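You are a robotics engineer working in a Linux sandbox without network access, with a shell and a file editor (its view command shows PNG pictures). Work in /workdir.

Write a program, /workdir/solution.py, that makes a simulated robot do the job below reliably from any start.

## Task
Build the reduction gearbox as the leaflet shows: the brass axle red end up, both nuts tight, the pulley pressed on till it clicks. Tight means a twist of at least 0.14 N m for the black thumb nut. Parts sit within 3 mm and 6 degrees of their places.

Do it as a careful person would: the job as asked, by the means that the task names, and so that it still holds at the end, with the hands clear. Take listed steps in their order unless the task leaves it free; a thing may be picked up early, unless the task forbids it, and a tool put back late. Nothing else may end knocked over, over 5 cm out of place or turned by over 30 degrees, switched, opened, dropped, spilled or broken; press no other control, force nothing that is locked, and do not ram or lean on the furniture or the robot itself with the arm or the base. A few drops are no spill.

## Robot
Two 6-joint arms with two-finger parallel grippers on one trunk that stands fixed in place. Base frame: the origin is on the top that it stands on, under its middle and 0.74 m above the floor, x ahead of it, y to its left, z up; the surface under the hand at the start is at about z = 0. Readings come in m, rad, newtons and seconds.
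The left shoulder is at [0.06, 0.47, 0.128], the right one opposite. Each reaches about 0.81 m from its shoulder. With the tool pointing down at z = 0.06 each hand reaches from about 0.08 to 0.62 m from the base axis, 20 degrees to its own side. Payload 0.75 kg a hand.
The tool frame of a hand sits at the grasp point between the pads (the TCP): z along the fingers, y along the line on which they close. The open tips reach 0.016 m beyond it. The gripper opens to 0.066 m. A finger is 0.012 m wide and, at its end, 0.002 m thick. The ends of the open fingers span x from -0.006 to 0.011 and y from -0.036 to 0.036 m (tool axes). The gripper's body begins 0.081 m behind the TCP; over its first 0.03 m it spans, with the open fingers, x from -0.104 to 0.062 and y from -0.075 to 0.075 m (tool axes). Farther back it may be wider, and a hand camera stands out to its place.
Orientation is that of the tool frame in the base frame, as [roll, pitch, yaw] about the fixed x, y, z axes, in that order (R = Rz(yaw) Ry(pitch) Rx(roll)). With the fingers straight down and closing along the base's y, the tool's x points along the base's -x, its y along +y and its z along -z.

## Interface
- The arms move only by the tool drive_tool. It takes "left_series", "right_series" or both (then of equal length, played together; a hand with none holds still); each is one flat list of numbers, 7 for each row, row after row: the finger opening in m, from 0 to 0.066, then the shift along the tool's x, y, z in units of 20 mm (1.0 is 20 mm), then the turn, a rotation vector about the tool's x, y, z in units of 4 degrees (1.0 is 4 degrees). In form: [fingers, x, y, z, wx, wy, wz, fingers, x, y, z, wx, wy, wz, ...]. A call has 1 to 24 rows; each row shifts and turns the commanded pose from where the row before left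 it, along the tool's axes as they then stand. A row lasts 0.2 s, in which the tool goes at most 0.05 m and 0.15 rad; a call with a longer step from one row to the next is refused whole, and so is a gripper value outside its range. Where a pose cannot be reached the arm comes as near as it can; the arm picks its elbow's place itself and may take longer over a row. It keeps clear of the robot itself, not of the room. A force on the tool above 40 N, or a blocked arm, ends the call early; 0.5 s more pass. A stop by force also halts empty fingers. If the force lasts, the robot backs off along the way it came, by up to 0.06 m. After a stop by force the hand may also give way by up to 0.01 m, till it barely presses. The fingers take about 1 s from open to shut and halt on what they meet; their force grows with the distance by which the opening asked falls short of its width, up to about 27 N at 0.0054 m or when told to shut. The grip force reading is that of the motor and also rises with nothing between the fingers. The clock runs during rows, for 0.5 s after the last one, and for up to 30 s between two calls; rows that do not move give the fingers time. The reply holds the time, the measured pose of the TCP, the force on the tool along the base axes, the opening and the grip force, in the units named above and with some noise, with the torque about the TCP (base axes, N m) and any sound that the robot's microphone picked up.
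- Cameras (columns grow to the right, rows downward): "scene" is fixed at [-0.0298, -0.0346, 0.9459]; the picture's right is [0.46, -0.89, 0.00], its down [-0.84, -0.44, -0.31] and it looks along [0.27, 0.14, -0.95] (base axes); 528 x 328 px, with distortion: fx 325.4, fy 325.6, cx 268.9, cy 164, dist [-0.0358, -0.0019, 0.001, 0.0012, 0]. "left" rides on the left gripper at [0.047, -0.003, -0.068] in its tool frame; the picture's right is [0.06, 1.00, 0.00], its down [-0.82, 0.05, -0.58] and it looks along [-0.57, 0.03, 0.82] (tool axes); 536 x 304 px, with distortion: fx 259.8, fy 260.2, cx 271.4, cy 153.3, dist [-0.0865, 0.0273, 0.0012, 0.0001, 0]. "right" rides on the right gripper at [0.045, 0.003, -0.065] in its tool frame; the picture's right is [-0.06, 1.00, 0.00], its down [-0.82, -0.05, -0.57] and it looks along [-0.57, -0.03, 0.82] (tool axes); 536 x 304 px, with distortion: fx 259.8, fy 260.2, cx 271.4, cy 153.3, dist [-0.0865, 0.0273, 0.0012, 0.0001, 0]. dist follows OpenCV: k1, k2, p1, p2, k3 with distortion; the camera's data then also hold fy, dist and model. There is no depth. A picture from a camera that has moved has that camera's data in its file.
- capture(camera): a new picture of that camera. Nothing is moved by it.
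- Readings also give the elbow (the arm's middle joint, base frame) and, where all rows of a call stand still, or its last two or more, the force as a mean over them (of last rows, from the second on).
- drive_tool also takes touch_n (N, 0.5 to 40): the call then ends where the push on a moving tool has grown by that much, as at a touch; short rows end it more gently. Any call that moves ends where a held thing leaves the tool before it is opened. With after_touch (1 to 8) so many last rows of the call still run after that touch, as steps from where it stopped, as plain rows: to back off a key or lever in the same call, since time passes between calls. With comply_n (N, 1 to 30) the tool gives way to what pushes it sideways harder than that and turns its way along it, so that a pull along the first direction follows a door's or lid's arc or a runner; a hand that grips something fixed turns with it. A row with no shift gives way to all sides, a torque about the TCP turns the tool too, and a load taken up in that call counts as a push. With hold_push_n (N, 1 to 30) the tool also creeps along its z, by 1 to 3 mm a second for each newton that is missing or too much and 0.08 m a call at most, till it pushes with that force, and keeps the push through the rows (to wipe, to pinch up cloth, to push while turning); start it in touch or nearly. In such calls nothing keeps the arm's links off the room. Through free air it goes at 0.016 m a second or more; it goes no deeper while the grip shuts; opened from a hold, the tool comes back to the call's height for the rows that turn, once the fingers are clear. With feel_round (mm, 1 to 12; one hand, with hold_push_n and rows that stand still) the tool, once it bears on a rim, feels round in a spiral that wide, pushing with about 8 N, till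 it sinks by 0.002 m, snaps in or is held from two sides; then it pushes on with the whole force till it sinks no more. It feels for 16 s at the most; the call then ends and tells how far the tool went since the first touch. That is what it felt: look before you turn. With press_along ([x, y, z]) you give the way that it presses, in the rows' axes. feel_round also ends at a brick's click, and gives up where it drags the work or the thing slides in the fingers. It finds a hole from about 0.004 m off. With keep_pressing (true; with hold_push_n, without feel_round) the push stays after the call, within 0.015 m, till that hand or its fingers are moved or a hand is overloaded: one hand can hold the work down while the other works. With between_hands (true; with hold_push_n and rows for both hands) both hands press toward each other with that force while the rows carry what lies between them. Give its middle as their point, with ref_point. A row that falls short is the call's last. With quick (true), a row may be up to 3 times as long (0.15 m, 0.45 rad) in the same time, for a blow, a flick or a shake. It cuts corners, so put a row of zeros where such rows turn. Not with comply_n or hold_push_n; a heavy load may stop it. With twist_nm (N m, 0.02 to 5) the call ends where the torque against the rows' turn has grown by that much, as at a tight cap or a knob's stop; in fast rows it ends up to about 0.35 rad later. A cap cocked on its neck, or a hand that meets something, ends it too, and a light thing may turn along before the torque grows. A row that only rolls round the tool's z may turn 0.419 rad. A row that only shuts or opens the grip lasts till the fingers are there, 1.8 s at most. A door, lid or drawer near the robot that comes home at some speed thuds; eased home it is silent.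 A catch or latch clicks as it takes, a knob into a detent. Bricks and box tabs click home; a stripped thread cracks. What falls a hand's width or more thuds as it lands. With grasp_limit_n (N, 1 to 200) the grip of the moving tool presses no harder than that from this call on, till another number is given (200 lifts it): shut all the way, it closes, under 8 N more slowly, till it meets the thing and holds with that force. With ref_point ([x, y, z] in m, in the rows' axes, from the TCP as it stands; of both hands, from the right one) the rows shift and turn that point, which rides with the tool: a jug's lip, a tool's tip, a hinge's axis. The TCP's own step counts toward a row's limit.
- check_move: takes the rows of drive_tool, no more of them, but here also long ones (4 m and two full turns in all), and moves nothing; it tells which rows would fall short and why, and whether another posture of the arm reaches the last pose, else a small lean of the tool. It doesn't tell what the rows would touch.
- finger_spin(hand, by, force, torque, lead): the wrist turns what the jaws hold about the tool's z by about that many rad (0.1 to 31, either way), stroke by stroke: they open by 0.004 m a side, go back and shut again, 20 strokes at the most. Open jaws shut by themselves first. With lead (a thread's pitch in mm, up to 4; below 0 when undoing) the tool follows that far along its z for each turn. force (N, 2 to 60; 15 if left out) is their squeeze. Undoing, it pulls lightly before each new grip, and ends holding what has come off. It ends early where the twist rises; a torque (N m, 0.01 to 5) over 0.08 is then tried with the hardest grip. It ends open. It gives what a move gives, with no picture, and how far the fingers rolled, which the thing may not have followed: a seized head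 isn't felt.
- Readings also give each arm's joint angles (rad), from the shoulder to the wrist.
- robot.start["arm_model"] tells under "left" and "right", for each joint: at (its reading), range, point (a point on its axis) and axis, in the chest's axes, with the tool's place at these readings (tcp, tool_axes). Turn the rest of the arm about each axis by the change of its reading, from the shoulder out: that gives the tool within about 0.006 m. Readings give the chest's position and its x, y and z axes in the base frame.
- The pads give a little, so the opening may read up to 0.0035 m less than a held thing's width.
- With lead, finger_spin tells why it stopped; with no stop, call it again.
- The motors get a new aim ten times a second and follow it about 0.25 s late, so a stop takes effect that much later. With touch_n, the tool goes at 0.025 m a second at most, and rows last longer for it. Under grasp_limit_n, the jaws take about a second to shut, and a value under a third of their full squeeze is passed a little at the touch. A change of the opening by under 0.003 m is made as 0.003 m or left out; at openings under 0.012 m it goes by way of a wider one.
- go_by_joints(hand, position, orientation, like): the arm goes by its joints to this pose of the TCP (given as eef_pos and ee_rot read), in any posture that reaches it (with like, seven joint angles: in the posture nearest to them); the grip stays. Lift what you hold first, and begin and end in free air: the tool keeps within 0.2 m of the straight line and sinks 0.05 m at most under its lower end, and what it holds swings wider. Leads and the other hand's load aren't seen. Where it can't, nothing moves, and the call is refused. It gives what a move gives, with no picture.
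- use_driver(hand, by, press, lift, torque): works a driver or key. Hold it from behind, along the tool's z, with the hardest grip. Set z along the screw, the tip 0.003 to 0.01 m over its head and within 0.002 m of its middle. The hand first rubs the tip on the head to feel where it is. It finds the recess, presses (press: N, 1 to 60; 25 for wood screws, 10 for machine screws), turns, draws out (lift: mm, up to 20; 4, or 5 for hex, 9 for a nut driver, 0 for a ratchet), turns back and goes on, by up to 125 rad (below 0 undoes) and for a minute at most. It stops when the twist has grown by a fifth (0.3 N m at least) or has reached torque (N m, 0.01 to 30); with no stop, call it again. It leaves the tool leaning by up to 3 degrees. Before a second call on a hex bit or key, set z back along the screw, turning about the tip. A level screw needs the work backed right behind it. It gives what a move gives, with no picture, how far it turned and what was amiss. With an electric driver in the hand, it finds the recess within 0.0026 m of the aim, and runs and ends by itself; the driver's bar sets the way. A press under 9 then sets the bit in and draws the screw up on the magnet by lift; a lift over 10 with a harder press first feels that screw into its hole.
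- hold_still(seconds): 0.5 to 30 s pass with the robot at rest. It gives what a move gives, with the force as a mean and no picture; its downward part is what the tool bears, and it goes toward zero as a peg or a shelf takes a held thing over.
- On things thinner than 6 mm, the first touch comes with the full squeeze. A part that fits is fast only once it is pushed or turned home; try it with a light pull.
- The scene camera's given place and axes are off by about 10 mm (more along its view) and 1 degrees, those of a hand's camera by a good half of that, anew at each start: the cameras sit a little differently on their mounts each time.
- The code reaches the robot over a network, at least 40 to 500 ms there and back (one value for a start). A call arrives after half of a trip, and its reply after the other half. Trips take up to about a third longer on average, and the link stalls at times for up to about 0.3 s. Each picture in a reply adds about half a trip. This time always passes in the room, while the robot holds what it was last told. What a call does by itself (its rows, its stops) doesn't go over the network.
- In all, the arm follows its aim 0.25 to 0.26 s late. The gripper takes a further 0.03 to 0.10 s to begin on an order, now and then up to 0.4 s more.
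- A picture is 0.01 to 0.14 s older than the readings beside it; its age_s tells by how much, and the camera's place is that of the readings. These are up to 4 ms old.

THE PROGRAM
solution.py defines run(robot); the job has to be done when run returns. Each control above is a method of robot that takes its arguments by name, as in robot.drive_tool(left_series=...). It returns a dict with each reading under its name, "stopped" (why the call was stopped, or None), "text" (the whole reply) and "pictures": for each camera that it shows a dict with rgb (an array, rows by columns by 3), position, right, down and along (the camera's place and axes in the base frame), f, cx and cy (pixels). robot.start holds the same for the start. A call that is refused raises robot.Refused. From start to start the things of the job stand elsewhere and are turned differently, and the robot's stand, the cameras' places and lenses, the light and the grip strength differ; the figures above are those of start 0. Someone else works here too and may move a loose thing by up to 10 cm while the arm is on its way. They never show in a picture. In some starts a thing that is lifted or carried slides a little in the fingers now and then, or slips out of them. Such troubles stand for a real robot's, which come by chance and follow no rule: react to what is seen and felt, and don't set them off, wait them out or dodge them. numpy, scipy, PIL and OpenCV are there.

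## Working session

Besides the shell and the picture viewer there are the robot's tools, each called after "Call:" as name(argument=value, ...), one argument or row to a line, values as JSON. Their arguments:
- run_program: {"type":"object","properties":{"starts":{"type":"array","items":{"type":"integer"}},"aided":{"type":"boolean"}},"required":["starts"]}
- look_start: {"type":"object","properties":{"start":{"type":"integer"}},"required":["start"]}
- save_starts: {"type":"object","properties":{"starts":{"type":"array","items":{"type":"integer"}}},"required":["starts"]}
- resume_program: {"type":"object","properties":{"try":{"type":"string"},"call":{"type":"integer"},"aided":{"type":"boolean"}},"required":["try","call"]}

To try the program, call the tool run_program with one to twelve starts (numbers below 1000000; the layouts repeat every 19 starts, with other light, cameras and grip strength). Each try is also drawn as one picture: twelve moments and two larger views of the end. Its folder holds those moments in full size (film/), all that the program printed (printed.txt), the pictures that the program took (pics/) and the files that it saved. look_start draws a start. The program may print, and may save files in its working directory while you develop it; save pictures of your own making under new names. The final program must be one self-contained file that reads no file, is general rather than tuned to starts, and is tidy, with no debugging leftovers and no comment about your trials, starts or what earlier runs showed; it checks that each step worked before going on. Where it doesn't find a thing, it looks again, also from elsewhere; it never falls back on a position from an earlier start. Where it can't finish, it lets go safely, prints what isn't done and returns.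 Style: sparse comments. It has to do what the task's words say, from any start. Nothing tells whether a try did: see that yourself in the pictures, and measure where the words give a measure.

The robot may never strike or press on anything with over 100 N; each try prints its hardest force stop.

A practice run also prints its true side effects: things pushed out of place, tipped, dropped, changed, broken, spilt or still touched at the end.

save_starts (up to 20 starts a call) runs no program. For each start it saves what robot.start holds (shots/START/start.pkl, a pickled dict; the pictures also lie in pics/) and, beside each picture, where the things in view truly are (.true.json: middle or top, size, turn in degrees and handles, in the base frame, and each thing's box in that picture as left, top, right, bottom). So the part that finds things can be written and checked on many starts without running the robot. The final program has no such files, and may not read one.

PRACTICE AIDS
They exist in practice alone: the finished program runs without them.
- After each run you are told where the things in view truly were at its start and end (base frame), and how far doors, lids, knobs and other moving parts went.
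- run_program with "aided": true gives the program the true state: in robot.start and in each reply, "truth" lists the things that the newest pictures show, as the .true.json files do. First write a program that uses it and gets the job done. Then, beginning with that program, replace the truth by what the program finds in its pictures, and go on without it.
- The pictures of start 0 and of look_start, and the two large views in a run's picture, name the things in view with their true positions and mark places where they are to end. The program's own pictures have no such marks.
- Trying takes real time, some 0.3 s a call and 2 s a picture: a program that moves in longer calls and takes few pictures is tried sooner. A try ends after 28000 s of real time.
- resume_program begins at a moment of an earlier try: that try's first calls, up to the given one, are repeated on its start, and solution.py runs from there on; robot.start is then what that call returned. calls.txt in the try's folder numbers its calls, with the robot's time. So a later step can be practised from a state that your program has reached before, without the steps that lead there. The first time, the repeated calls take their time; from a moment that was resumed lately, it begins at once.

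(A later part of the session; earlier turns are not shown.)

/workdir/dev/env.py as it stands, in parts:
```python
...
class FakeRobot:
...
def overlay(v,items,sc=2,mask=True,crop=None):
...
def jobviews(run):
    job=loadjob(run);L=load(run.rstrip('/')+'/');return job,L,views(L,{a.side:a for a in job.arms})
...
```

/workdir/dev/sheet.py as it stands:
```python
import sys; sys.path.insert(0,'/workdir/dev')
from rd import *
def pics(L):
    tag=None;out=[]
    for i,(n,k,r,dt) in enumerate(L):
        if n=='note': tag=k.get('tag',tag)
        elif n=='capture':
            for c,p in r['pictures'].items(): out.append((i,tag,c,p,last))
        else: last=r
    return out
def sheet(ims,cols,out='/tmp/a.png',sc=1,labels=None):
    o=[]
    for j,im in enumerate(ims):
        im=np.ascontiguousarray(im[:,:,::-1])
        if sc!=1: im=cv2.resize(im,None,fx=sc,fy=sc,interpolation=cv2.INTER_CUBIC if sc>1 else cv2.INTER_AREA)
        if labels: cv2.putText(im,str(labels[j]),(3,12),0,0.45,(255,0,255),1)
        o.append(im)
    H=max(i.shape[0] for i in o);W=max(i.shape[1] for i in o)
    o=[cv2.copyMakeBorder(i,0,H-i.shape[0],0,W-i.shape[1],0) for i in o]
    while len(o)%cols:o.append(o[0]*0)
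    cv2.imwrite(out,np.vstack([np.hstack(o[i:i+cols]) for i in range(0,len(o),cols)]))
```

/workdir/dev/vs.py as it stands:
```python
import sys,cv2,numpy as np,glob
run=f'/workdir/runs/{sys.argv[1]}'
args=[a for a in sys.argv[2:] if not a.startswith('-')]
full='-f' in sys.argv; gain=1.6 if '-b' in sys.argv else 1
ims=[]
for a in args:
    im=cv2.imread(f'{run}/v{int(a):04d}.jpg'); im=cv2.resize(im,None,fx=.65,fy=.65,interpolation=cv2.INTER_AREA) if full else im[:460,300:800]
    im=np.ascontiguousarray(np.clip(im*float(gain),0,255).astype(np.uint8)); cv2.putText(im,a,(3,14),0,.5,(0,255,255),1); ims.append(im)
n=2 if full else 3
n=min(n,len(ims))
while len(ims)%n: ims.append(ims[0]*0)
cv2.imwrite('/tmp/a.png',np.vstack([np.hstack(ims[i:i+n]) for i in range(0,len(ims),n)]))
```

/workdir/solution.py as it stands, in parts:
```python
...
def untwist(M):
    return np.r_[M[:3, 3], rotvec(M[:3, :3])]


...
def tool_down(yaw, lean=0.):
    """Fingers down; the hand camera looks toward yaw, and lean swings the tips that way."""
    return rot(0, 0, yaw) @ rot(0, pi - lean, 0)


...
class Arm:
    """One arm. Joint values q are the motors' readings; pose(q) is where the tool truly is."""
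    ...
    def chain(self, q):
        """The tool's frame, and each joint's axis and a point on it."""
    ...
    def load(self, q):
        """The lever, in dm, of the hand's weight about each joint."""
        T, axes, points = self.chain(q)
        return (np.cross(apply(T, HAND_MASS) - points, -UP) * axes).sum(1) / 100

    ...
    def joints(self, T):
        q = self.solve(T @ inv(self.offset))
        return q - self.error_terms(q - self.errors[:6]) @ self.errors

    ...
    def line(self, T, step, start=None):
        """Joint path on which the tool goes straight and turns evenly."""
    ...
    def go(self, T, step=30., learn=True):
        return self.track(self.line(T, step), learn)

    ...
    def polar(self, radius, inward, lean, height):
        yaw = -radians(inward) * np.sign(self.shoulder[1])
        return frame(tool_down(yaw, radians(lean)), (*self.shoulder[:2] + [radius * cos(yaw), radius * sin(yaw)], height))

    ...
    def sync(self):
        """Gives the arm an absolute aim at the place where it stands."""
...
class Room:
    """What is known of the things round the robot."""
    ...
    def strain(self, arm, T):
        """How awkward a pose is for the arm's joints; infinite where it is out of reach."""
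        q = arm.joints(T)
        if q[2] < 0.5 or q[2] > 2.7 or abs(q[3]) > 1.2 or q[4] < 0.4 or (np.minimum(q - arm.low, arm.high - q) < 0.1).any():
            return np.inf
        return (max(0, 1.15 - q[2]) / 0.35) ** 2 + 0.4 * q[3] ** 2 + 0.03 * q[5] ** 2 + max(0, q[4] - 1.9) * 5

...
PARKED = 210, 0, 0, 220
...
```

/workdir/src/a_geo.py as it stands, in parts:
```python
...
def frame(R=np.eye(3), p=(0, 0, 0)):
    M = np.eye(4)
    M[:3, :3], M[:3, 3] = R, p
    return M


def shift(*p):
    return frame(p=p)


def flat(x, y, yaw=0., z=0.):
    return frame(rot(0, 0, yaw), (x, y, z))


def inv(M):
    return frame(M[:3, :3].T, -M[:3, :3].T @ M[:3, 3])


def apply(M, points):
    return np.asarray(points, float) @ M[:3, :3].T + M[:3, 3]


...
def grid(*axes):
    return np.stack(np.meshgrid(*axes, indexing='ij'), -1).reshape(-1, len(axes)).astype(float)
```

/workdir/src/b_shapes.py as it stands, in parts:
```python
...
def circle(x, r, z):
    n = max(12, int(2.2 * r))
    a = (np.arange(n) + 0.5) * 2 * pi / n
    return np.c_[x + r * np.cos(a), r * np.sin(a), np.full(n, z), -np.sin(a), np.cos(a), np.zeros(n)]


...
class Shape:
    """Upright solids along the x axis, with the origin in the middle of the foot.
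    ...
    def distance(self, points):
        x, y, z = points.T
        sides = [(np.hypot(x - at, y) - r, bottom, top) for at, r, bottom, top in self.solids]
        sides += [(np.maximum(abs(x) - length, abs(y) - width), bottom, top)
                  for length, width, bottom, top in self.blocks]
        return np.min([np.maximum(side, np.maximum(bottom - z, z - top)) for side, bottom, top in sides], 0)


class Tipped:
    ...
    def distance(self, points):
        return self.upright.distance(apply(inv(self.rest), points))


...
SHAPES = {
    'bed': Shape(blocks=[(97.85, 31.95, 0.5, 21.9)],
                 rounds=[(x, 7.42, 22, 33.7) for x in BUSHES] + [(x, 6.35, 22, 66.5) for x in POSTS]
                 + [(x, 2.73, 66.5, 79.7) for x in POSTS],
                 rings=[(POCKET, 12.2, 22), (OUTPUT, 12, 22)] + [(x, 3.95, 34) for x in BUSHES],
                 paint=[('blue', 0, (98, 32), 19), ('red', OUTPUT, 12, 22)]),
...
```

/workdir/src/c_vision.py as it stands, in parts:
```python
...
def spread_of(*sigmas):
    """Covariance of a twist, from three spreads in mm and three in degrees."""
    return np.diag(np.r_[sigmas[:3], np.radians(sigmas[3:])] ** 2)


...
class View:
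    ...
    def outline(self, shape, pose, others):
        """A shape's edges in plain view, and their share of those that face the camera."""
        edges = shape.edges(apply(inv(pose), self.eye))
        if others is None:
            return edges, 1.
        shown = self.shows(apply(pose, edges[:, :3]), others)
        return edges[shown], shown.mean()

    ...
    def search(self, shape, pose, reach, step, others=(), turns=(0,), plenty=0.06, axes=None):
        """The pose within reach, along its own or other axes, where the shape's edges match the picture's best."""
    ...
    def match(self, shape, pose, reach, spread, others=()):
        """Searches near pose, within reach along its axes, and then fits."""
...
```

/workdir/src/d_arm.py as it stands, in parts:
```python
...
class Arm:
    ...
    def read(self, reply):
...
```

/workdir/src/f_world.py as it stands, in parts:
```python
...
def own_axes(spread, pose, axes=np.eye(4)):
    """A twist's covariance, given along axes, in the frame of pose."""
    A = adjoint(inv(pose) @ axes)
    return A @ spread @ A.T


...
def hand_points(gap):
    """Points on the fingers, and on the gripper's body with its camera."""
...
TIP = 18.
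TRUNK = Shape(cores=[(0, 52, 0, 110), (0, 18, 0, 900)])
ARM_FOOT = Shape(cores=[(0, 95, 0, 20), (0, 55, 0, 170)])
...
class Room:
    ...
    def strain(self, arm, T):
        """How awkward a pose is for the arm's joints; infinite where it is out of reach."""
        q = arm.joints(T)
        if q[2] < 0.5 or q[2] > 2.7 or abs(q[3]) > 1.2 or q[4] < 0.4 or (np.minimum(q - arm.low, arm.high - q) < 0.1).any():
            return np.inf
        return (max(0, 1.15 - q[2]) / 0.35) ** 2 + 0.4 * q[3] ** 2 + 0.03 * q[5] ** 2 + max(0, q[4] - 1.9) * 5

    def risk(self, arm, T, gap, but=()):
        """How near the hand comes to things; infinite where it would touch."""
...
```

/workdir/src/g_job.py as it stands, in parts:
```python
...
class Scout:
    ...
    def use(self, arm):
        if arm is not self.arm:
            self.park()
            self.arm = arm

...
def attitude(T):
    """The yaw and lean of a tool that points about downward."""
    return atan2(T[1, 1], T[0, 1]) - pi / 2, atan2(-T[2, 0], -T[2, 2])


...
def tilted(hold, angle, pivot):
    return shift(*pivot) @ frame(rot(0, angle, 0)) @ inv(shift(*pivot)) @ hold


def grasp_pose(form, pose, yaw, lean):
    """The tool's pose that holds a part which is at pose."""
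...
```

```bash
cd /workdir && awk '/=== plan/{f=1} f' runs/026_start4/printed.txt | cut -c1-210 | head -90
```

```text
[74] === plan Step(kind='motor', x=-55.0, seat=6, low=15.5, mouth=22) motor 2.67 left lean 0.00 [-1.4  0.1  2.2 -0.   0.9 -0.1]
[80] sees motor 0.47 1.00 [ 1.3 -2.2  0.1 -0.1 -0.4  0.5] in tool [ -0.4  -0.1 130.8] true [101, 159] foot 0 tilt 0
[82] settled 1 [ 0.4  2.4 -1.6] [-0.4  0.3 -1.5]
[83] sees motor 0.69 1.00 [ 0.5  3.2 -1.  -0.  -0.6 11.3] in tool [ 2.7 -1.  63.4] true [101, 159] foot 0 tilt 0
[84] settled 1 [ 0.9 -0.4 -0.6] [-0.4 -0.3 -0.9]
[85] sees motor 0.66 1.00 [-0.4  0.6 -0.5 -0.1 -0.3  0.2] in tool [ 3.5 -2.1 30.7] true [101, 159] foot 0 tilt 0
[86] settled 1 [0.7 0.1 1.1] [-0.8 -0.9 -1. ]
[87] sees motor 0.68 1.00 [-0.2  0.5 -0.5  0.2 -0.2 -0.1] in tool [ 2.8 -1.8 27.2] true [101, 159] foot 0 tilt 0
[88] shut 22.40 33.00 [ 0.  -0.2  0.7]
[90] held 22.40 0.81 0.63 moved [-0.2  0.1  0.2] up [ 0.  -0.5] est [106.  162.7  33.3] true [103, 160] foot 34 tilt 0
[90] === deliver 1.79 15.50 [-1.1  0.7  1.2 -0.   1.3  0.2]
[95] held 22.40 0.79 0.62 moved [0.  0.3 0.3] up [-0.4 -0.9] est [285.7   9.6  97.3] true [283, 8] foot 97 tilt 0
[95] bed 0.83 0.24 [-1.   0.2  0.3  0.2  0.3 -0.1] at [278.  -43.8   0.3] true [275, -46] foot 0 tilt 0
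[97] held 22.40 0.82 0.63 moved [-0.1 -0.   0.1] up [-0.2 -0.9] est [283.8  12.4  35.4] true [281, 11] foot 35 tilt 0
[97] bed 0.80 0.40 [ 0.2  0.5  0.7 -0.  -0.1  0.1] at [278.5 -44.    0.9] true [275, -46] foot 0 tilt 0
[99] held 22.40 0.84 0.62 moved [-0.9  0.   0.1] up [ 1.1 -0.9] est [285.3   8.8  28. ] true [282, 8] foot 28 tilt 0
[99] bed 0.75 0.35 [-0.1  0.  -0.2 -0.   0.   0. ] at [278.5 -43.9   0.7] true [275, -46] foot 0 tilt 0
[100] hover [0. 0.] [-1.1 -0.3  3.6]
[101] hover [0. 0.] [0.4 0.4 3.5]
[102]   down 0.00 [ 0.1  0.7 -0.6] [-0.1 -1.9 -0.8] 
[103]   down -2.50 [ 0.6  0.1 -2.8] [-1.2  0.5 -1.2] 
[104]   down -5.00 [ 0.5  0.1 -4.6] [ 1.  -1.4  0.7] 
[105] lower 7.50 [ 0.5 -0.5  9.1] [-1.4  2.2 -0.3] 
[112] bed 0.80 0.65 [-0.6 -0.5 -0.5  0.3  0.3 -0. ] at [278.1 -43.2  -0.5] true [275, -46] foot 0 tilt 0
[112] inspect motor 0.44 0.73 [0.3 0.1 2.6] or 0.79 [ 0.3 -0.   9.8] true [281, 9] foot 16 tilt 1
[117] settled 1 [-0.4 -0.6  0.2] [ 0.  -0.2 -0.8]
[120] push 5 [-0.9 -1.   8.4] [-0.1 -0.4  2.4] 
[121] push 5 [-0.9 -1.   4.2] [ 0.1 -0.3  2.6] 
[122] push 5 [-1.  -0.8  0.6] [-0.8  1.   6. ] 
[126] === plan Step(kind='steel axle', x=-25.0, seat=22, low=22, mouth=34) steel axle 0.48 left lean 8.00 [-1.  -0.1  2.4 -0.2  0.9  1.5]
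[130] sees steel axle 0.74 0.75 [ 0.3  0.5  0.1  0.1 -0.1 -0. ] in tool [  6.4  -1.5 126.3] true [180, 235] foot 4 tilt 0
[132] settled 1 [ 0.3 -0.2 -0.2] [0.7 0.6 0.1]
[133] sees steel axle 0.77 0.78 [ 0.1  0.7  0.2  0.1 -0.  -0. ] in tool [11.9 -1.6 80.4] true [180, 235] foot 4 tilt 0
[134] settled 1 [-0.8  0.5  0.1] [-0.1  0.1  0.5]
[135] sees steel axle 0.89 0.78 [ 0.2 -0.1  0.3  0.1 -0.1 -0. ] in tool [ 7.8 -0.8 49. ] true [180, 235] foot 4 tilt 0
[136] settled 1 [-0.5 -0.2 -0.4] [-0.4  0.8 -0.3]
[137] sees steel axle 0.89 0.78 [-0.6  0.2  0.2  0.  -0.1  0. ] in tool [ 7.8 -1.5 43.3] true [180, 235] foot 4 tilt 0
[138] shut 4.60 32.80 [-1.4  2.   1. ]
[140] held 4.60 0.73 0.52 moved [-0.4 -0.1 -0.2] up [-7.6  0.1] est [183.2 234.9  38. ] true [181, 234] foot 38 tilt 1
[140] === deliver 0.02 22 [-1.1  0.6  1.2 -0.   1.2 -0. ]
[144] held 4.60 0.76 0.52 moved [ 0.1  0.1 -0.1] up [-7.6 -0.1] est [279.7 -16.9  97.4] true [277, -19] foot 97 tilt 1
[144] bed 0.90 0.31 [ 0.8 -0.1  0.8  0.1  0.  -0. ] at [277.9 -44.1   0.8] true [275, -46] foot 0 tilt 0
[146] held 4.60 0.88 0.52 moved [-0.   0.1 -0.2] up [-7.4 -0.2] est [281.4 -21.   48.2] true [278, -23] foot 48 tilt 0
[146] bed 0.80 0.19 [-0.1  0.4 -0.3 -0.   0.   0. ] at [278.3 -44.    0.4] true [275, -46] foot 0 tilt 0
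[148] held 4.60 0.87 0.52 moved [ 0.1 -0.1 -0.1] up [-7.4 -0.2] est [280.4 -18.1  40.1] true [278, -20] foot 40 tilt 0
[148] bed 0.78 0.16 [-0.2 -0.  -0.2  0.1  0.1  0. ] at [278.3 -43.8   0.2] true [275, -46] foot 0 tilt 0
[149] hover [0. 0.] [ 0.6 -0.6  3.5]
[150] hover [0. 0.] [ 0.5 -0.5  3.3]
[151] hover [0. 0.] [ 0.6 -0.2  3.5]
[152]   down 0.00 [-0.3  0.4 -0.3] [-0.6  0.   0.1] 
[153]   down -2.50 [ 1.  -0.  -0.6] [ 0.1 -1.6  1.5] 
[154]   down -5.00 [ 0.4 -0.4 -5.6] [ 1.1 -2.4 -0.2] 
[155] lower 1.43 [ 0.6 -0.4  1.7] [ 0.5  0.7 -1.6] 
[156] lower -2 [ 0.7 -0.4  0.7] [-0.2 -0.1  0.9] 
[162] bed 0.81 0.79 [-0.3 -0.4 -0.7  0.2  0.3 -0. ] at [277.9 -43.5  -0.7] true [275, -46] foot 0 tilt 0
[162] inspect steel axle 0.86 0.77 [ 0.1 -0.   0.2] or 0.68 [0.1 0.  6.2] true [278, -21] foot 22 tilt 0
[162] === plan Step(kind='steel axle', x=7.4, seat=22, low=22, mouth=34) steel axle 1.34 left lean -8.00 [-1.  -0.1  2.4  0.   1.   0. ]
[165] sees steel axle 0.83 0.75 [ 0.  -0.2  0.   0.1  0.  -0.1] in tool [ -1.4  -1.2 127.4] true [180, 273] foot 4 tilt 0
[167] settled 1 [0.3 0.5 0.2] [0.2 0.3 0.1]
[168] sees steel axle 0.75 0.75 [-0.1  0.5 -0.2  0.   0.1 -0. ] in tool [-8.6 -0.9 81. ] true [180, 273] foot 4 tilt 0
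[169] settled 1 [-0.   0.8 -0.1] [-0.6  1.3  0.4]
[170] sees steel axle 0.74 0.78 [-0.5  0.1  0.2 -0.   0.   0. ] in tool [-4.2 -1.  48.8] true [180, 273] foot 4 tilt 0
[172] settled 2 [-0.1  0.2 -0.2] [-0.2 -0.1 -0.8]
[173] sees steel axle 0.81 0.78 [ 0.   0.2  0.3  0.1  0.1 -0. ] in tool [-3.3 -0.6 43.9] true [180, 273] foot 4 tilt 0
[174] shut 4.60 32.80 [ 0.4 -0.3  0.2]
[176] held 4.60 0.64 0.39 moved [-14.4   0.2  -5.2] up [30.1 -0.1] est [191.5 259.6  42.6] true [181, 272] foot 39 tilt 0
[176] === deliver 0.36 22 [-1.4  0.7  1.2  0.6  1.2  1.7]
[181] held 4.60 0.64 0.41 moved [0.2 0.  0.1] up [29.7 -0.2] est [278.  -53.   97.2] true [278, -54] foot 99 tilt 23
[181] bed 0.68 0.22 [ 1.6  1.3 -0.4  0.   0.1 -0.2] at [279.1 -45.2  -0.4] true [275, -46] foot 0 tilt 0
[183] held 4.60 0.69 0.41 moved [-0.2  0.5 -0.1] up [29.9  0.5] est [277.9 -54.5  45.4] true [278, -56] foot 47 tilt 23
[183] bed 0.70 0.41 [-1.  -0.1  0.3 -0.1  0.3  0.2] at [279.1 -44.1  -0. ] true [275, -46] foot 0 tilt 0
[185] held 4.60 0.66 0.50 moved [0.3 0.1 0.1] up [29.8  0.9] est [278.6 -53.5  37.2] true [279, -54] foot 39 tilt 23
[185] bed 0.68 0.41 [ 0.2 -0.1 -0.1  0.   0.   0. ] at [279.  -44.3  -0.2] true [275, -46] foot 0 tilt 0
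[186] hover [0. 0.] [-0.2 -0.   1.4]
[187]   down 0.00 [ 1.3 -0.3 -0.6] [ 0.5 -2.3 -0.3] 
[188]   down -2.50 [-1.1 -1.4 -4.8] [ 0.   2.4 -0.9] 
[189]   down -5.00 [ 0.5 -0.1 -3. ] [ 0.7  0.7 -0.1] 
[190] lower 3.97 [-2.2 -0.5  1.6] [ 0.3  1.7 -0.3] 
[191] lower -1.03 [0.9 0.5 0.1] [ 1.  -3.6 -0.6] 
[192] lower -2 [-0.7 -0.8 -1.1] [-0.5  1.6 -0.1] 
[199] bed 0.82 0.75 [-0.4 -1.1 -0.6  0.2  0.2 -0.1] at [278.  -43.8  -0.6] true [275, -46] foot 0 tilt 0
[199] inspect steel axle 0.29 0.77 [-0.3  0.   0.4] or 0.35 [-0.3 -0.1  4.7] true [278, -21] foot 22 tilt 0
[201] bed 0.86 0.66 [ 2.1  1.4  0.8  0.1 -0.2 -0. ] at [279.1 -46.1   0.8] true [275, -46] foot 0 tilt 0
[201] inspect steel axle 0.25 0.75 [-0.3 -0.2 -1.8] or 0.18 [-0.2 -0.4  2.6] true [278, -21] foot 22 tilt 0
[203] bed 0.82 0.85 [-2.3 -1.1 -0.3  0.2  0.2  0. ] at [278.3 -43.6  -0.3] true [275, -46] foot 0 tilt 0
[203] inspect steel axle 0.18 0.77 [ 0.5 -0.6 -0.9] or 0.14 [ 0.5 -0.4  2.3] true [278, -21] foot 22 tilt 0
steel axle: the steel axle is not on its place
[203] TROUBLE the steel axle is not on its place 
[208] search steel axle [] true [278, -21] foot 22 tilt 0
[210] search steel axle [] true [278, -21] foot 22 tilt 0
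```

```bash
cd /workdir && python dev/vs.py 026_start4 140 173 176 181 183 185 -b
```

```text
(no output)
```

View /tmp/a.png

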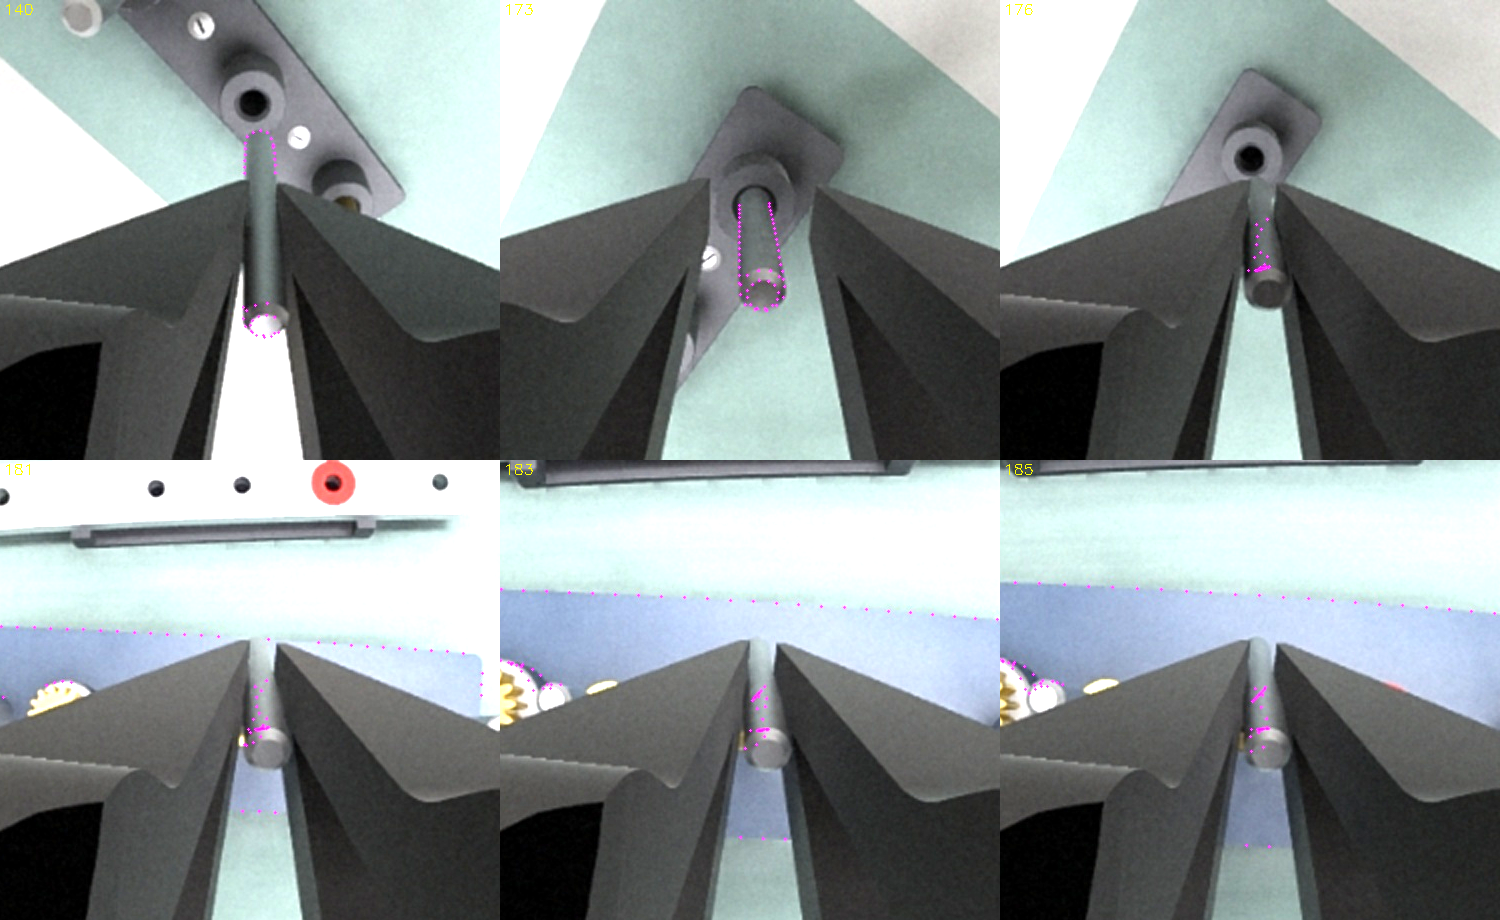

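```bash
cd /workdir && cat > /tmp/t.py <<'E'
exec(open('/workdir/dev/env.py').read())
job,L,V=jobviews('026_start4')
sh=SHAPES['steel axle']
v=V[176]
T=grasp_pose('steel axle',flat(0,0,0,4),0,radians(-8)); hold=inv(T)@flat(0,0,0,4)
print(hold)
hold[:3,3]=[-3.3,0,43.9]
sp=own_axes(spread_of(0.6, 0.25, 0.6, 0.4, 1.5, 1), hold, frame(p=hold[:3, 3]))+spread_of(0,0,0,0,0,5)
f=v.match(sh,v.tool@hold,(1,1,0),sp); print(f.support,f.seen,len(v.outline(sh,f.pose,())[0]),(inv(v.tool)@f.pose)[:3,3])
ims=[overlay(v,[(sh,f.pose,())],sc=4)[100:800,800:1400]]
for tilt in np.radians([0,-8,8,-16,16,-24,24,-32,32]):
    pose = shift(0, 0, -4) @ v.tool @ tilted(hold, tilt, (2, 0, TIP - 7))
    pose = v.search(sh, pose, (2, 0, 6), 1., axes=flat(0,0,attitude(v.tool)[0]))
    o=v.match(sh,pose,(.5,.5,.5),sp*3)
    print(round(np.degrees(tilt)),round(o.support,2),round(o.seen,2),len(v.outline(sh,o.pose,())[0]),(inv(v.tool)@o.pose)[:3,3])
ims.append(overlay(v,[],sc=4)[100:800,800:1400])
cv2.imwrite('/tmp/a.png',np.clip(np.hstack(ims)*1.5,0,255).astype(np.uint8)[:,:,::-1])
E
python /tmp/t.py; grep -hE "held [45]\." runs/02[45]_start*/printed.txt | awk '{ if ($NF+0 > 3) print }' | cut -c1-170 | head -40
```

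```text
[[-0.99  0.    0.14 -3.23]
 [ 0.    1.    0.    0.  ]
 [-0.14  0.   -0.99 44.22]
 [ 0.    0.    0.    1.  ]]
0.5780787197240121 0.2898550724637681 20 [-2.98 -0.09 43.96]
0 0.7 0.25 19 [-1.84  0.12 42.17]
-8 0.6 0.28 19 [-9.21  0.13 41.84]
8 0.6 0.46 32 [ 2.72 -1.61 45.94]
-16 0.31 0.37 28 [-11.15  -0.03  45.59]
16 0.39 0.57 41 [ 5.39 -0.83 52.13]
-24 0.65 0.39 27 [-17.84   0.1   38.73]
24 0.42 0.6 41 [11.01  0.51 52.31]
-32 0.29 0.32 22 [-18.78  -0.66  39.18]
32 0.3 0.61 44 [16.19  0.08 51.28]
[131] held 4.70 0.70 0.44 moved [-0.4  0.1  0. ] up [ 0.3 -0.2] est [285.3  13.1 128.2] true [288, 14] foot 128 tilt 5
[151] held 4.70 0.65 0.44 moved [ 5.1 -0.6 -6.5] up [2. 0.] est [282.    8.3 130. ] true [285, 10] foot 127 tilt 6
[238] held 4.70 0.74 0.66 moved [ 0.1 -0.1  0.1] up [-15.8  -0.1] est [277.1   2.  123.9] true [287, 0] foot 123 tilt 11
[221] held 4.70 0.84 0.44 moved [-0.3  0.  -0.1] up [ 1.3 -0.1] est [135.5  15.6 126.7] true [139, 12] foot 126 tilt 4
[167] held 4.60 0.83 0.46 moved [-0.6  0.3 -0.2] up [ 0.8 -0.1] est [294.1  11.9 127.7] true [290, 8] foot 127 tilt 5
[207] held 4.60 0.87 0.46 moved [-0.4  0.5 -0.2] up [ 1.3 -0.4] est [281.1  36.3 125.9] true [276, 31] foot 125 tilt 7
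[227] held 4.60 0.74 0.42 moved [ 0.5 -0.1 -0.1] up [ 2.4 -0.2] est [287.3  35.6 121.6] true [277, 29] foot 124 tilt 6
[167] held 4.60 0.81 0.42 moved [-0.9  0.2 -0.3] up [ 0.7 -0.4] est [259.6   9.  123.6] true [258, 9] foot 123 tilt 5
[281] held 4.70 0.75 0.65 moved [11.1 -0.6 -7.6] up [-13.9  -0.3] est [284.3 -47.   36.1] true [286, -53] foot 34 tilt 8
[285] held 4.60 0.77 0.74 moved [ 8.5 -0.1 -3.4] up [-32.6   0.2] est [286.  -50.5  33.4] true [288, -59] foot 33 tilt 18
[291] held 4.60 0.69 0.70 moved [-0.1 -0.3 -0.1] up [-26.4  -0.5] est [256.1  -1.4 119.1] true [260, -3] foot 124 tilt 27
[294] held 4.60 0.73 0.72 moved [ 0.7 -0.1  0.2] up [-26.9  -0.3] est [285.7 -56.1  80.7] true [275, -54] foot 83 tilt 4
[298] held 4.60 0.77 0.70 moved [-0.1 -0.2 -0.1] up [-25.5  -0.1] est [288.1 -53.1  40.7] true [278, -52] foot 43 tilt 5
[305] held 4.60 0.76 0.69 moved [-0.2 -0.  -0.1] up [-25.   -0.1] est [288.1 -53.6  21. ] true [278, -52] foot 23 tilt 5
[129] held 4.60 0.82 0.42 moved [-0.  0.  0.] up [ 0.6 -0. ] est [165.5  31.4 123. ] true [169, 32] foot 121 tilt 5
[148] held 4.60 0.76 0.45 moved [ 0.5 -0.3 -0.3] up [ 0.4 -0.1] est [168.1  24.4 122.8] true [170, 30] foot 126 tilt 5
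[164] held 4.60 0.68 0.57 moved [ 8.2  0.3 -5.5] up [-9.2 -0.6] est [144.6   9.6  35.8] true [151, 4] foot 34 tilt 4
[190] held 4.50 0.86 0.43 moved [-0.8  0.2 -0.2] up [ 1.  -0.1] est [162.8  30.3 130.9] true [166, 31] foot 128 tilt 5
[207] held 4.50 0.76 0.37 moved [ 0.5 -0.1 -0.1] up [1.3 0.2] est [164.8  26.9 123.6] true [167, 32] foot 125 tilt 4
[258] held 4.60 0.78 0.48 moved [-0.  -0.1  0.1] up [ 0.2 -0. ] est [159.9  30.7 121.3] true [163, 32] foot 120 tilt 5
[276] held 4.60 0.61 0.43 moved [ 0.5 -0.2  0. ] up [ 0.9 -0.1] est [165.8  31.  119.9] true [168, 36] foot 121 tilt 4
[296] held 4.60 0.70 0.48 moved [ 0.8 -0.1 -0.2] up [-0.4 -0.4] est [166.7  28.5 120.7] true [169, 34] foot 124 tilt 6
[183] held 4.60 0.86 0.49 moved [-0.8  0.1 -0.1] up [ 0.5 -0. ] est [201.6  76.8 128.7] true [200, 72] foot 127 tilt 5
[215] held 4.60 0.74 0.43 moved [ 0.6 -0.1 -0. ] up [ 2.  -0.4] est [202.4  71.7 125.5] true [200, 70] foot 127 tilt 5
[229] held 4.60 0.78 0.49 moved [0.6 0.  0.3] up [-1.3 -0.2] est [226.2  74.   27.5] true [226, 71] foot 26 tilt 4
[253] held 4.40 0.84 0.49 moved [-0.   0.2  0.1] up [ 1.1 -0. ] est [192.3  77.2 132.6] true [191, 72] foot 131 tilt 5
[290] held 4.60 0.77 0.51 moved [-0.6  0.1  0.2] up [ 0.7 -0.1] est [159.9  74.3 126.5] true [158, 68] foot 125 tilt 5
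[129] held 4.60 0.89 0.52 moved [-0.1  0.1  0. ] up [ 0.1 -0.2] est [268.6  53.9 125.3] true [270, 54] foot 124 tilt 5
[146] held 4.60 0.79 0.48 moved [ 0.4 -0.2 -0.4] up [ 1.5 -0.7] est [275.6  54.2 122.3] true [271, 54] foot 125 tilt 5
[166] held 4.60 0.73 0.45 moved [ 0.8 -0.2 -0.1] up [ 4.2 -0.3] est [275.   54.  124.3] true [272, 54] foot 125 tilt 9
[200] held 4.50 0.78 0.47 moved [-0.9  0.1 -0.2] up [ 1.8 -0.3] est [269.5  29.5 126.2] true [271, 30] foot 124 tilt 7
[217] held 4.50 0.72 0.41 moved [ 0.4 -0.1 -0.2] up [ 4.4 -0.6] est [274.   31.7 122.4] true [270, 31] foot 124 tilt 8
[144] held 4.60 0.70 0.42 moved [-0.3  0.1 -0.1] up [ 1.1 -0.2] est [417.4 346.8 126.7] true [416, 345] foot 126 tilt 5
[181] held 4.50 0.68 0.46 moved [-0.2  0.1  0. ] up [ 0.7 -0.1] est [415.5 338.6 129.5] true [414, 337] foot 128 tilt 4
[217] held 4.60 0.77 0.44 moved [-0.1  0.1 -0.1] up [ 0.8 -0.3] est [398.3 308.8 128.7] true [397, 307] foot 127 tilt 5
[235] held 4.60 0.64 0.42 moved [0.8 0.3 0. ] up [ 1.  -0.3] est [398.9 307.1 120.8] true [395, 307] foot 125 tilt 4
[149] held 4.80 0.65 0.48 moved [ 0.2  0.1 -0. ] up [-0.1 -0. ] est [192.4 103.  127.5] true [192, 102] foot 127 tilt 6
[167] held 4.80 0.70 0.46 moved [ 0.2 -0.3 -0. ] up [ 0.8 -0.5] est [189.3 100.7 126.2] true [192, 101] foot 129 tilt 6
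[181] held 4.80 0.59 0.58 moved [-10.4   0.7  -6.9] up [ 2.2 -0.3] est [193.2  89.5  38.3] true [190, 102] foot 34 tilt 4
[189] held 4.80 0.56 0.51 moved [-1.8  0.3  5.1] up [ 9.  -0.1] est [190.2  95.1  20.9] true [186, 109] foot 22 tilt 8
```

View /tmp/a.png

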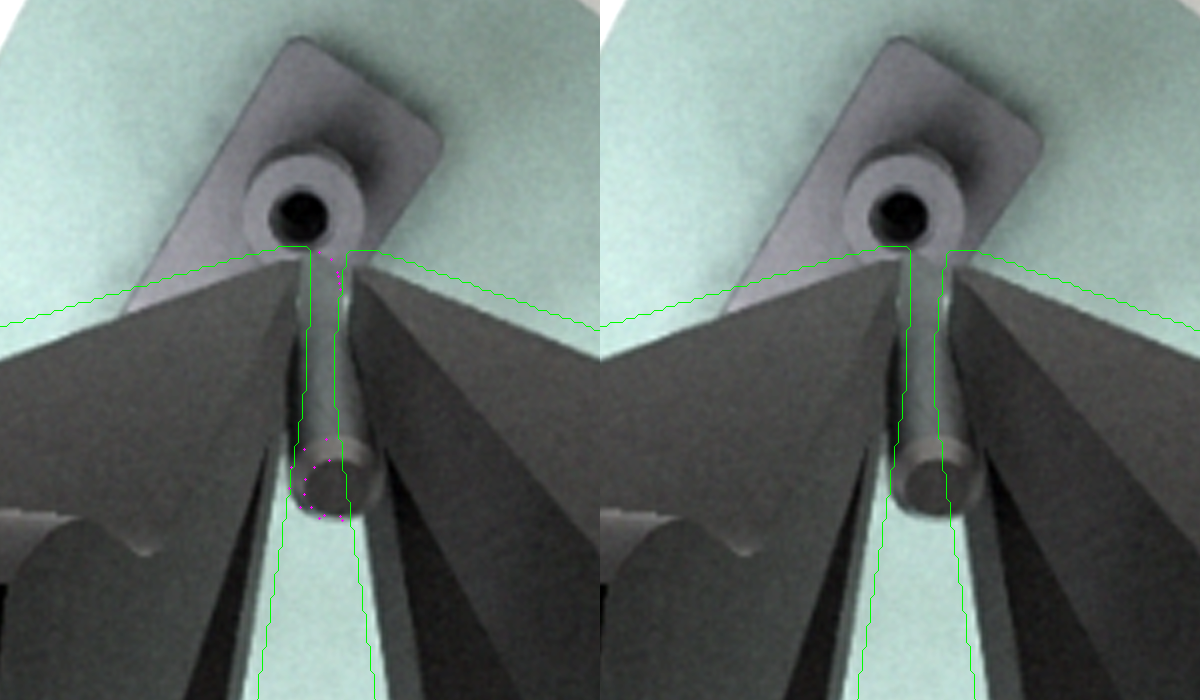

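```bash
cd /workdir && cat > dev/t_reach.py <<'E'

def run(robot):
    import pickle
    arms=[Arm(robot,s) for s in ('right','left')]; room=Room(arms); rng=np.random.default_rng(0); out=[]
    for a in arms[::-1]:
        a.sync(); a.go(a.polar(*PARKED),40)
    t0=_tm.time()
    for n in range(100000):
        if _tm.time()-t0>420 or len(out)>=900: break
        a=arms[n%2]; s=np.sign(a.shoulder[1])
        if rng.random()<0.6:
            r,b=rng.uniform(90,250),radians(rng.uniform(-20,95)); xy=a.shoulder[:2]+[r*cos(b),-s*r*sin(b)]
        else:
            r,b=rng.uniform(90,230),radians(rng.uniform(-70,95)); xy=np.array([r*cos(b),s*r*sin(b)])
        R=tool_down(rng.uniform(-pi,pi),radians(rng.uniform(-35,35)))
        Ts=[frame(R,(*xy,z)) for z in (210,180,150,120,100,80,60,40,20)]
        qs=[a.joints(T) for T in Ts]
        if any(q[2]<0.5 or q[2]>2.95 or abs(q[3])>1.2 or q[4]<0.3 or (np.minimum(q-a.low,a.high-q)<0.1).any() for q in qs): continue
        path=a.line(Ts[0],1e3); path=[path[i] for i in np.linspace(0,len(path)-1,6).astype(int)[1:]]
        last=a.chain(a.aim)[0]; series=[]
        for T in [a.chain(q)[0] for q in path]+Ts[1:]:
            st=untwist(inv(last)@T); series+=[0.036,*(st[:3]/20),*(st[3:]/radians(4))]; last=T
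        try: r=robot.check_move(**{a.side+'_series':[float(v) for v in series]})
        except robot.Refused as e: print(e); continue
        out.append((a.side,Ts,qs,r['text']))
        if len(out)<6: print(r['text'])
    pickle.dump(out,open('reach.pkl','wb')); print(len(out),'.'*1500)
E
cat src/*.py dev/log.py dev/t_reach.py > solution.py; python - <<'E'
exec(open('/workdir/dev/env.py').read())
import collections,re
for d in sorted(glob.glob('/workdir/runs/02[456]_start*')):
    L=load(os.path.basename(d)+'/'); c=collections.Counter()
    for e in L:
        for l in e[2].get('text','').split('\n'):
            if 'out of reach' in l or 'fell short' in l or 'posture' in l: c[re.sub(r'[\d.]+','#',l)[:140]]+=1
    if c: print(os.path.basename(d),dict(c.most_common(3)))
E
```

```text
024_start6 {"left hand out of reach, approached as far as the arm can: row # (row #: the arm can't take that pose from this posture; short by # m and # r": 1}
025_start12 {"right hand out of reach, approached as far as the arm can: row # (row #: the arm can't take that pose from this posture; short by # m and # ": 1}
026_start2 {"left hand out of reach, approached as far as the arm can: row # (row #: the arm would meet the robot's body; short by # m and # rad)": 29, 'left hand out of reach, approached as far as the arm can: row # (row #: joint # at its end (# is at the shoulder); short by # m and # rad)': 6}
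026_start9 {"left hand out of reach, approached as far as the arm can: row # (row #: the arm would meet the robot's body; short by # m and # rad)": 9, 'left hand out of reach, approached as far as the arm can: row # (row #: joint # at its end (# is at the shoulder); short by # m and # rad)': 5}
```

Call:
run_program(
  starts=[0],
  aided=true,
)

```text
start 0: the program ran to its end; ended at 196 s after 904 calls; force stops 0; side effects: none; picture: runs/027_start0/film.png
truly, at the start (base frame, m): gearbox bed middle [0.193, -0.076, 0.041], turned -177.0 degrees; pinion motor middle [0.263, 0.371, 0.018], turned -79.0 degrees; short collar middle [0.479, 0.175, 0.005], turned -52.0 degrees; white nylon gear middle [0.307, -0.212, 0.008], turned 140.0 degrees; yellow nylon gear middle [0.489, -0.007, 0.008], turned 86.0 degrees; green nylon gear middle [0.268, 0.138, 0.007], turned 87.0 degrees; bridge plate middle [0.415, 0.0, 0.015], turned -90.0 degrees; black thumb nut middle [0.488, -0.068, 0.006], turned 140.0 degrees; black thumb nut middle [0.263, 0.063, 0.006], turned -143.0 degrees; output pulley middle [0.235, -0.2, 0.007], turned 14.0 degrees; leaflet middle [0.634, 0.03, 0.133], turned -90.0 degrees; brass thumb nut middle [0.41, -0.334, 0.008], turned -90.0 degrees; long battery cell middle [0.227, -0.365, 0.012], turned -90.0 degrees; brass thumb nut middle [0.41, -0.39, 0.008], turned -90.0 degrees
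truly, at the end (base frame, m): gearbox bed middle [0.193, -0.076, 0.041], turned -177.0 degrees; pinion motor middle [0.263, 0.371, 0.018], turned -79.0 degrees; short collar middle [0.479, 0.175, 0.005], turned -52.0 degrees; white nylon gear middle [0.307, -0.212, 0.008], turned 140.0 degrees; yellow nylon gear middle [0.489, -0.007, 0.008], turned 86.0 degrees; green nylon gear middle [0.268, 0.138, 0.007], turned 87.0 degrees; bridge plate middle [0.415, 0.0, 0.015], turned -90.0 degrees; black thumb nut middle [0.488, -0.068, 0.006], turned 140.0 degrees; black thumb nut middle [0.263, 0.063, 0.006], turned -143.0 degrees; output pulley middle [0.235, -0.2, 0.007], turned 14.0 degrees; yellow drive motor middle [0.245, -0.465, 0.011], turned -90.0 degrees; drive wheel middle [0.365, -0.46, 0.03], turned 90.0 degrees; long battery cell middle [0.273, -0.365, 0.012], turned -90.0 degrees; tall spacer middle [0.345, -0.385, 0.014], turned -90.0 degrees; long battery cell middle [0.227, -0.365, 0.012], turned -90.0 degrees; robot chassis middle [0.31, -0.61, 0.042], turned -90.0 degrees
every row is in reach
right hand would fall short: row 12, 13 (row 12: the arm would meet the robot's body; short by 0.018 m and 0.0 rad; no clear posture reaches the last pose from here)
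every row is in reach
right hand would fall short: row 10, 11, 12, 13 (row 10: the arm would meet the robot's body; short by 0.022 m and 0.0 rad; no clear posture reaches the last pose from here)
every row is in reach
900 ............................................................................................................................................................................................................................................................................................................................................................................................................................................................................................................................................................................................................................................................................................................................................................................................................................................................................................................................................................................................................................................................................................................................................................................................................................................................................................................................................................................................................................................................................................................................................................
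```

```bash
cd /workdir && cat > /tmp/t.py <<'E'
exec(open('/workdir/dev/env.py').read())
import pickle,re,collections
D=pickle.load(open('/workdir/runs/027_start0/reach.pkl','rb'))
st=pickle.load(open('/workdir/shots/0/start.pkl','rb'))
R=FakeRobot(st); arms={s:Arm(R,s) for s in('left','right')}; room=Room(list(arms.values()))
rows=[];why=collections.Counter()
for side,Ts,qs,text in D:
    m=re.search(r'short: row ([\d, ]+) \((.*)',text); bad=[int(x) for x in m.group(1).split(',')] if m else []
    if m: why[re.sub(r'[\d.]+','#',m.group(2))[:50]]+=1
    if bad and bad[0]<5: continue
    a=arms[side]
    for i,(T,q) in enumerate(zip(Ts,qs)):
        b=(i+5) in bad
        f,body=(apply(T,p) for p in hand_points(36)); P=np.vstack([f,body])
        J=a.chain(q)[2]; fore=np.linspace(J[2],J[3],12)
        near=norm(T[:2,3]-a.shoulder[:2])<norm(T[:2,3])
        rows.append((b,near,ARM_FOOT.distance(P-[*a.shoulder[:2],0]).min(),TRUNK.distance(P).min(),q[2],room.risk(a,T,36)+room.strain(a,T),T[2,3],side=='left'))
        if b: break
print(why)
A=np.array(rows,float); np.save('/tmp/A.npy',A)
for near,col in((1,2),(0,3)):
    S=A[A[:,1]==near]; print('near',near,len(S),S[:,0].sum())
    for lo in range(-10,70,5):
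        s=S[(S[:,col]>=lo)&(S[:,col]<lo+5)]; print('  ',lo,len(s),int(s[:,0].sum()),'q2 of bad',np.round(np.percentile(s[s[:,0]>0,4],[0,50,100]),2) if s[:,0].any() else '')
    s=S[(S[:,col]>=70)]; print('  far',len(s),s[:,0].sum())
E
python /tmp/t.py
```

```text
Counter({"row #: the arm would meet the robot's body; short ": 364})
near 1 4619 312.0
   -10 44 24 q2 of bad [2.56 2.65 2.89]
   -5 73 32 q2 of bad [2.56 2.65 2.85]
   0 85 18 q2 of bad [2.56 2.64 2.83]
   5 105 22 q2 of bad [2.53 2.62 2.86]
   10 111 18 q2 of bad [2.54 2.66 2.85]
   15 169 34 q2 of bad [2.51 2.6  2.91]
   20 177 19 q2 of bad [2.5  2.64 2.84]
   25 194 17 q2 of bad [2.46 2.63 2.79]
   30 227 38 q2 of bad [2.48 2.63 2.81]
   35 223 31 q2 of bad [2.45 2.65 2.8 ]
   40 263 16 q2 of bad [2.45 2.63 2.74]
   45 225 1 q2 of bad [2.74 2.74 2.74]
   50 245 0 q2 of bad 
   55 241 0 q2 of bad 
   60 236 0 q2 of bad 
   65 236 0 q2 of bad 
  far 1712 0.0
near 0 2489 52.0
   -10 48 6 q2 of bad [1.12 1.59 1.93]
   -5 74 5 q2 of bad [1.24 1.6  1.87]
   0 76 2 q2 of bad [0.64 1.03 1.42]
   5 103 1 q2 of bad [1.86 1.86 1.86]
   10 111 0 q2 of bad 
   15 109 1 q2 of bad [1.58 1.58 1.58]
   20 95 0 q2 of bad 
   25 95 0 q2 of bad 
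   30 136 0 q2 of bad 
   35 106 0 q2 of bad 
   40 117 0 q2 of bad 
   45 80 0 q2 of bad 
   50 131 0 q2 of bad 
   55 85 0 q2 of bad 
   60 107 0 q2 of bad 
   65 100 0 q2 of bad 
  far 736 0.0
```

```bash
cd /workdir && cat > /tmp/t.py <<'E'
exec(open('/workdir/dev/env.py').read())
import pickle,re,collections
D=pickle.load(open('/workdir/runs/027_start0/reach.pkl','rb'))
st=pickle.load(open('/workdir/shots/0/start.pkl','rb'))
R=FakeRobot(st); arms={s:Arm(R,s) for s in('left','right')}; room=Room(list(arms.values()))
S=[]
for side,Ts,qs,text in D:
    m=re.search(r'short: row ([\d, ]+) \((.*)',text); bad=[int(x) for x in m.group(1).split(',')] if m else []
    if bad and bad[0]<5: continue
    a=arms[side]
    for i,(T,q) in enumerate(zip(Ts,qs)):
        b=(i+5) in bad
        near=norm(T[:2,3]-a.shoulder[:2])<norm(T[:2,3])
        S.append((b,near,T,q,a,room.risk(a,T,36)+room.strain(a,T)))
        if b: break
N=[s for s in S if s[1]]; bad=np.array([s[0] for s in N]); Ts=np.array([shift(*-s[4].shoulder*[1,1,0])@s[2] for s in N]); Q=np.array([s[3] for s in N])
ok=np.array([np.isfinite(s[5]) for s in N]); print(len(N),bad.sum(),'accepted',ok.sum(),'of them bad',(ok&bad).sum())
res=[]
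for cx in range(-20,100,10):
  for cz in range(-200,20,10):
    p=Ts@[cx,0,cz,1]
    for top in (100,130,160,200,250):
        d=np.hypot(np.hypot(p[:,0],p[:,1]),np.maximum(p[:,2]-top,0))
        thr=d[bad&ok].max(); res.append(((ok&~bad&(d<=thr)).sum(),cx,cz,top,thr))
print(sorted(res)[:8])
thr=Q[bad&ok,2].min(); print('q2',thr,(ok&~bad&(Q[:,2]>=thr)).sum())
import matplotlib; matplotlib.use('Agg'); import matplotlib.pyplot as plt
f,ax=plt.subplots(1,3,figsize=(15,5))
r=np.hypot(Ts[:,0,3],Ts[:,1,3]); cam=Ts@[60,0,-70,1]; rc=np.hypot(cam[:,0],cam[:,1])
for k,(x,y,t) in enumerate(((r,Ts[:,2,3]+np.random.randn(len(r))*3,'tcp r,z'),(rc,cam[:,2],'cam r,z'),(Q[:,2],Q[:,4],'q2,q4'))):
    ax[k].plot(x[~bad],y[~bad],'g.',ms=2); ax[k].plot(x[bad],y[bad],'r.',ms=4); ax[k].set_title(t); ax[k].grid()
plt.tight_layout(); plt.savefig('/tmp/a.png',dpi=85)
T2=[s for s in S if not s[1]]; print('trunk: accepted bad',[(s[2][:3,3].round(),round(s[5],1)) for s in T2 if s[0] and np.isfinite(s[5])])
E
python /tmp/t.py
```

```text
4619 312 accepted 3176 of them bad 121
[(np.int64(487), 0, -90, 100, np.float64(190.63466054666426)), (np.int64(535), 0, -80, 100, np.float64(188.18104966687832)), (np.int64(536), -10, -80, 100, np.float64(188.88372080109832)), (np.int64(544), 0, -100, 100, np.float64(197.18064193569103)), (np.int64(588), -10, -90, 100, np.float64(195.05073893815435)), (np.int64(597), 0, -110, 100, np.float64(204.00695406431728)), (np.int64(599), 10, -80, 100, np.float64(190.12358872075467)), (np.int64(619), -10, -70, 100, np.float64(187.95139012309087))]
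q2 2.449202467706933 1128Traceback (most recent call last):
  File "/tmp/t.py", line 27, in <module>
    import matplotlib; matplotlib.use('Agg'); import matplotlib.pyplot as plt
    ^^^^^^^^^^^^^^^^^
ModuleNotFoundError: No module named 'matplotlib'
```

```bash
cd /workdir && sed -i '/^res=\[\]/,$d' /tmp/t.py && cat >> /tmp/t.py <<'E'
r=np.hypot(Ts[:,0,3],Ts[:,1,3])
def feats(T):
    P=np.vstack([apply(T,p) for p in hand_points(36)]); return P
im=np.full((500,1500,3),255,np.uint8)
cam=Ts@[60,0,-70,1]; back=Ts@[-95,0,-95,1]; mid=Ts@[0,0,-90,1]
for k,p in enumerate((cam,back,mid)):
    for b in (0,1):
        for x in p[bad==b]:
            cv2.circle(im,(int(k*500+np.hypot(x[0],x[1])*1.5),int(500-x[2]*1.4)),2 if b else 1,(0,0,255) if b else (0,160,0),-1)
    for g in range(0,330,50): cv2.line(im,(k*500+int(g*1.5),0),(k*500+int(g*1.5),500),(200,200,200)); cv2.line(im,(0,int(500-g*1.4)),(1500,int(500-g*1.4)),(200,200,200))
cv2.imwrite('/tmp/a.png',im)
T2=[s for s in S if not s[1]]; print('trunk: accepted bad',[(s[2][:3,3].round(),round(s[5],1)) for s in T2 if s[0] and np.isfinite(s[5])])
for rad,top in itertools.product((70,80,90,100,110),(120,150,180,210,240)):
    sh=Shape(cores=[(0,rad,0,top)]); d=np.array([sh.distance(apply(T,hand_points(36)[1])).min() for T in Ts[ok]])
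    print(rad,top,'bad passed',(bad[ok]&(d>4)).sum(),'good lost',(~bad[ok]&(d<=4)).sum())
E
python /tmp/t.py
```

```text
4619 312 accepted 3176 of them bad 121
trunk: accepted bad [(array([  0.,  93., 180.]), np.float64(0.9)), (array([90., 10., 20.]), np.float64(1.6))]
70 120 bad passed 121 good lost 2
70 150 bad passed 116 good lost 9
70 180 bad passed 90 good lost 50
70 210 bad passed 78 good lost 148
70 240 bad passed 78 good lost 273
80 120 bad passed 121 good lost 10
80 150 bad passed 109 good lost 41
80 180 bad passed 69 good lost 110
80 210 bad passed 61 good lost 245
80 240 bad passed 60 good lost 396
90 120 bad passed 119 good lost 22
90 150 bad passed 99 good lost 72
90 180 bad passed 51 good lost 173
90 210 bad passed 41 good lost 338
90 240 bad passed 41 good lost 516
100 120 bad passed 113 good lost 40
100 150 bad passed 83 good lost 122
100 180 bad passed 29 good lost 270
100 210 bad passed 24 good lost 478
100 240 bad passed 24 good lost 682
110 120 bad passed 101 good lost 78
110 150 bad passed 61 good lost 200
110 180 bad passed 9 good lost 405
110 210 bad passed 6 good lost 642
110 240 bad passed 6 good lost 875
```

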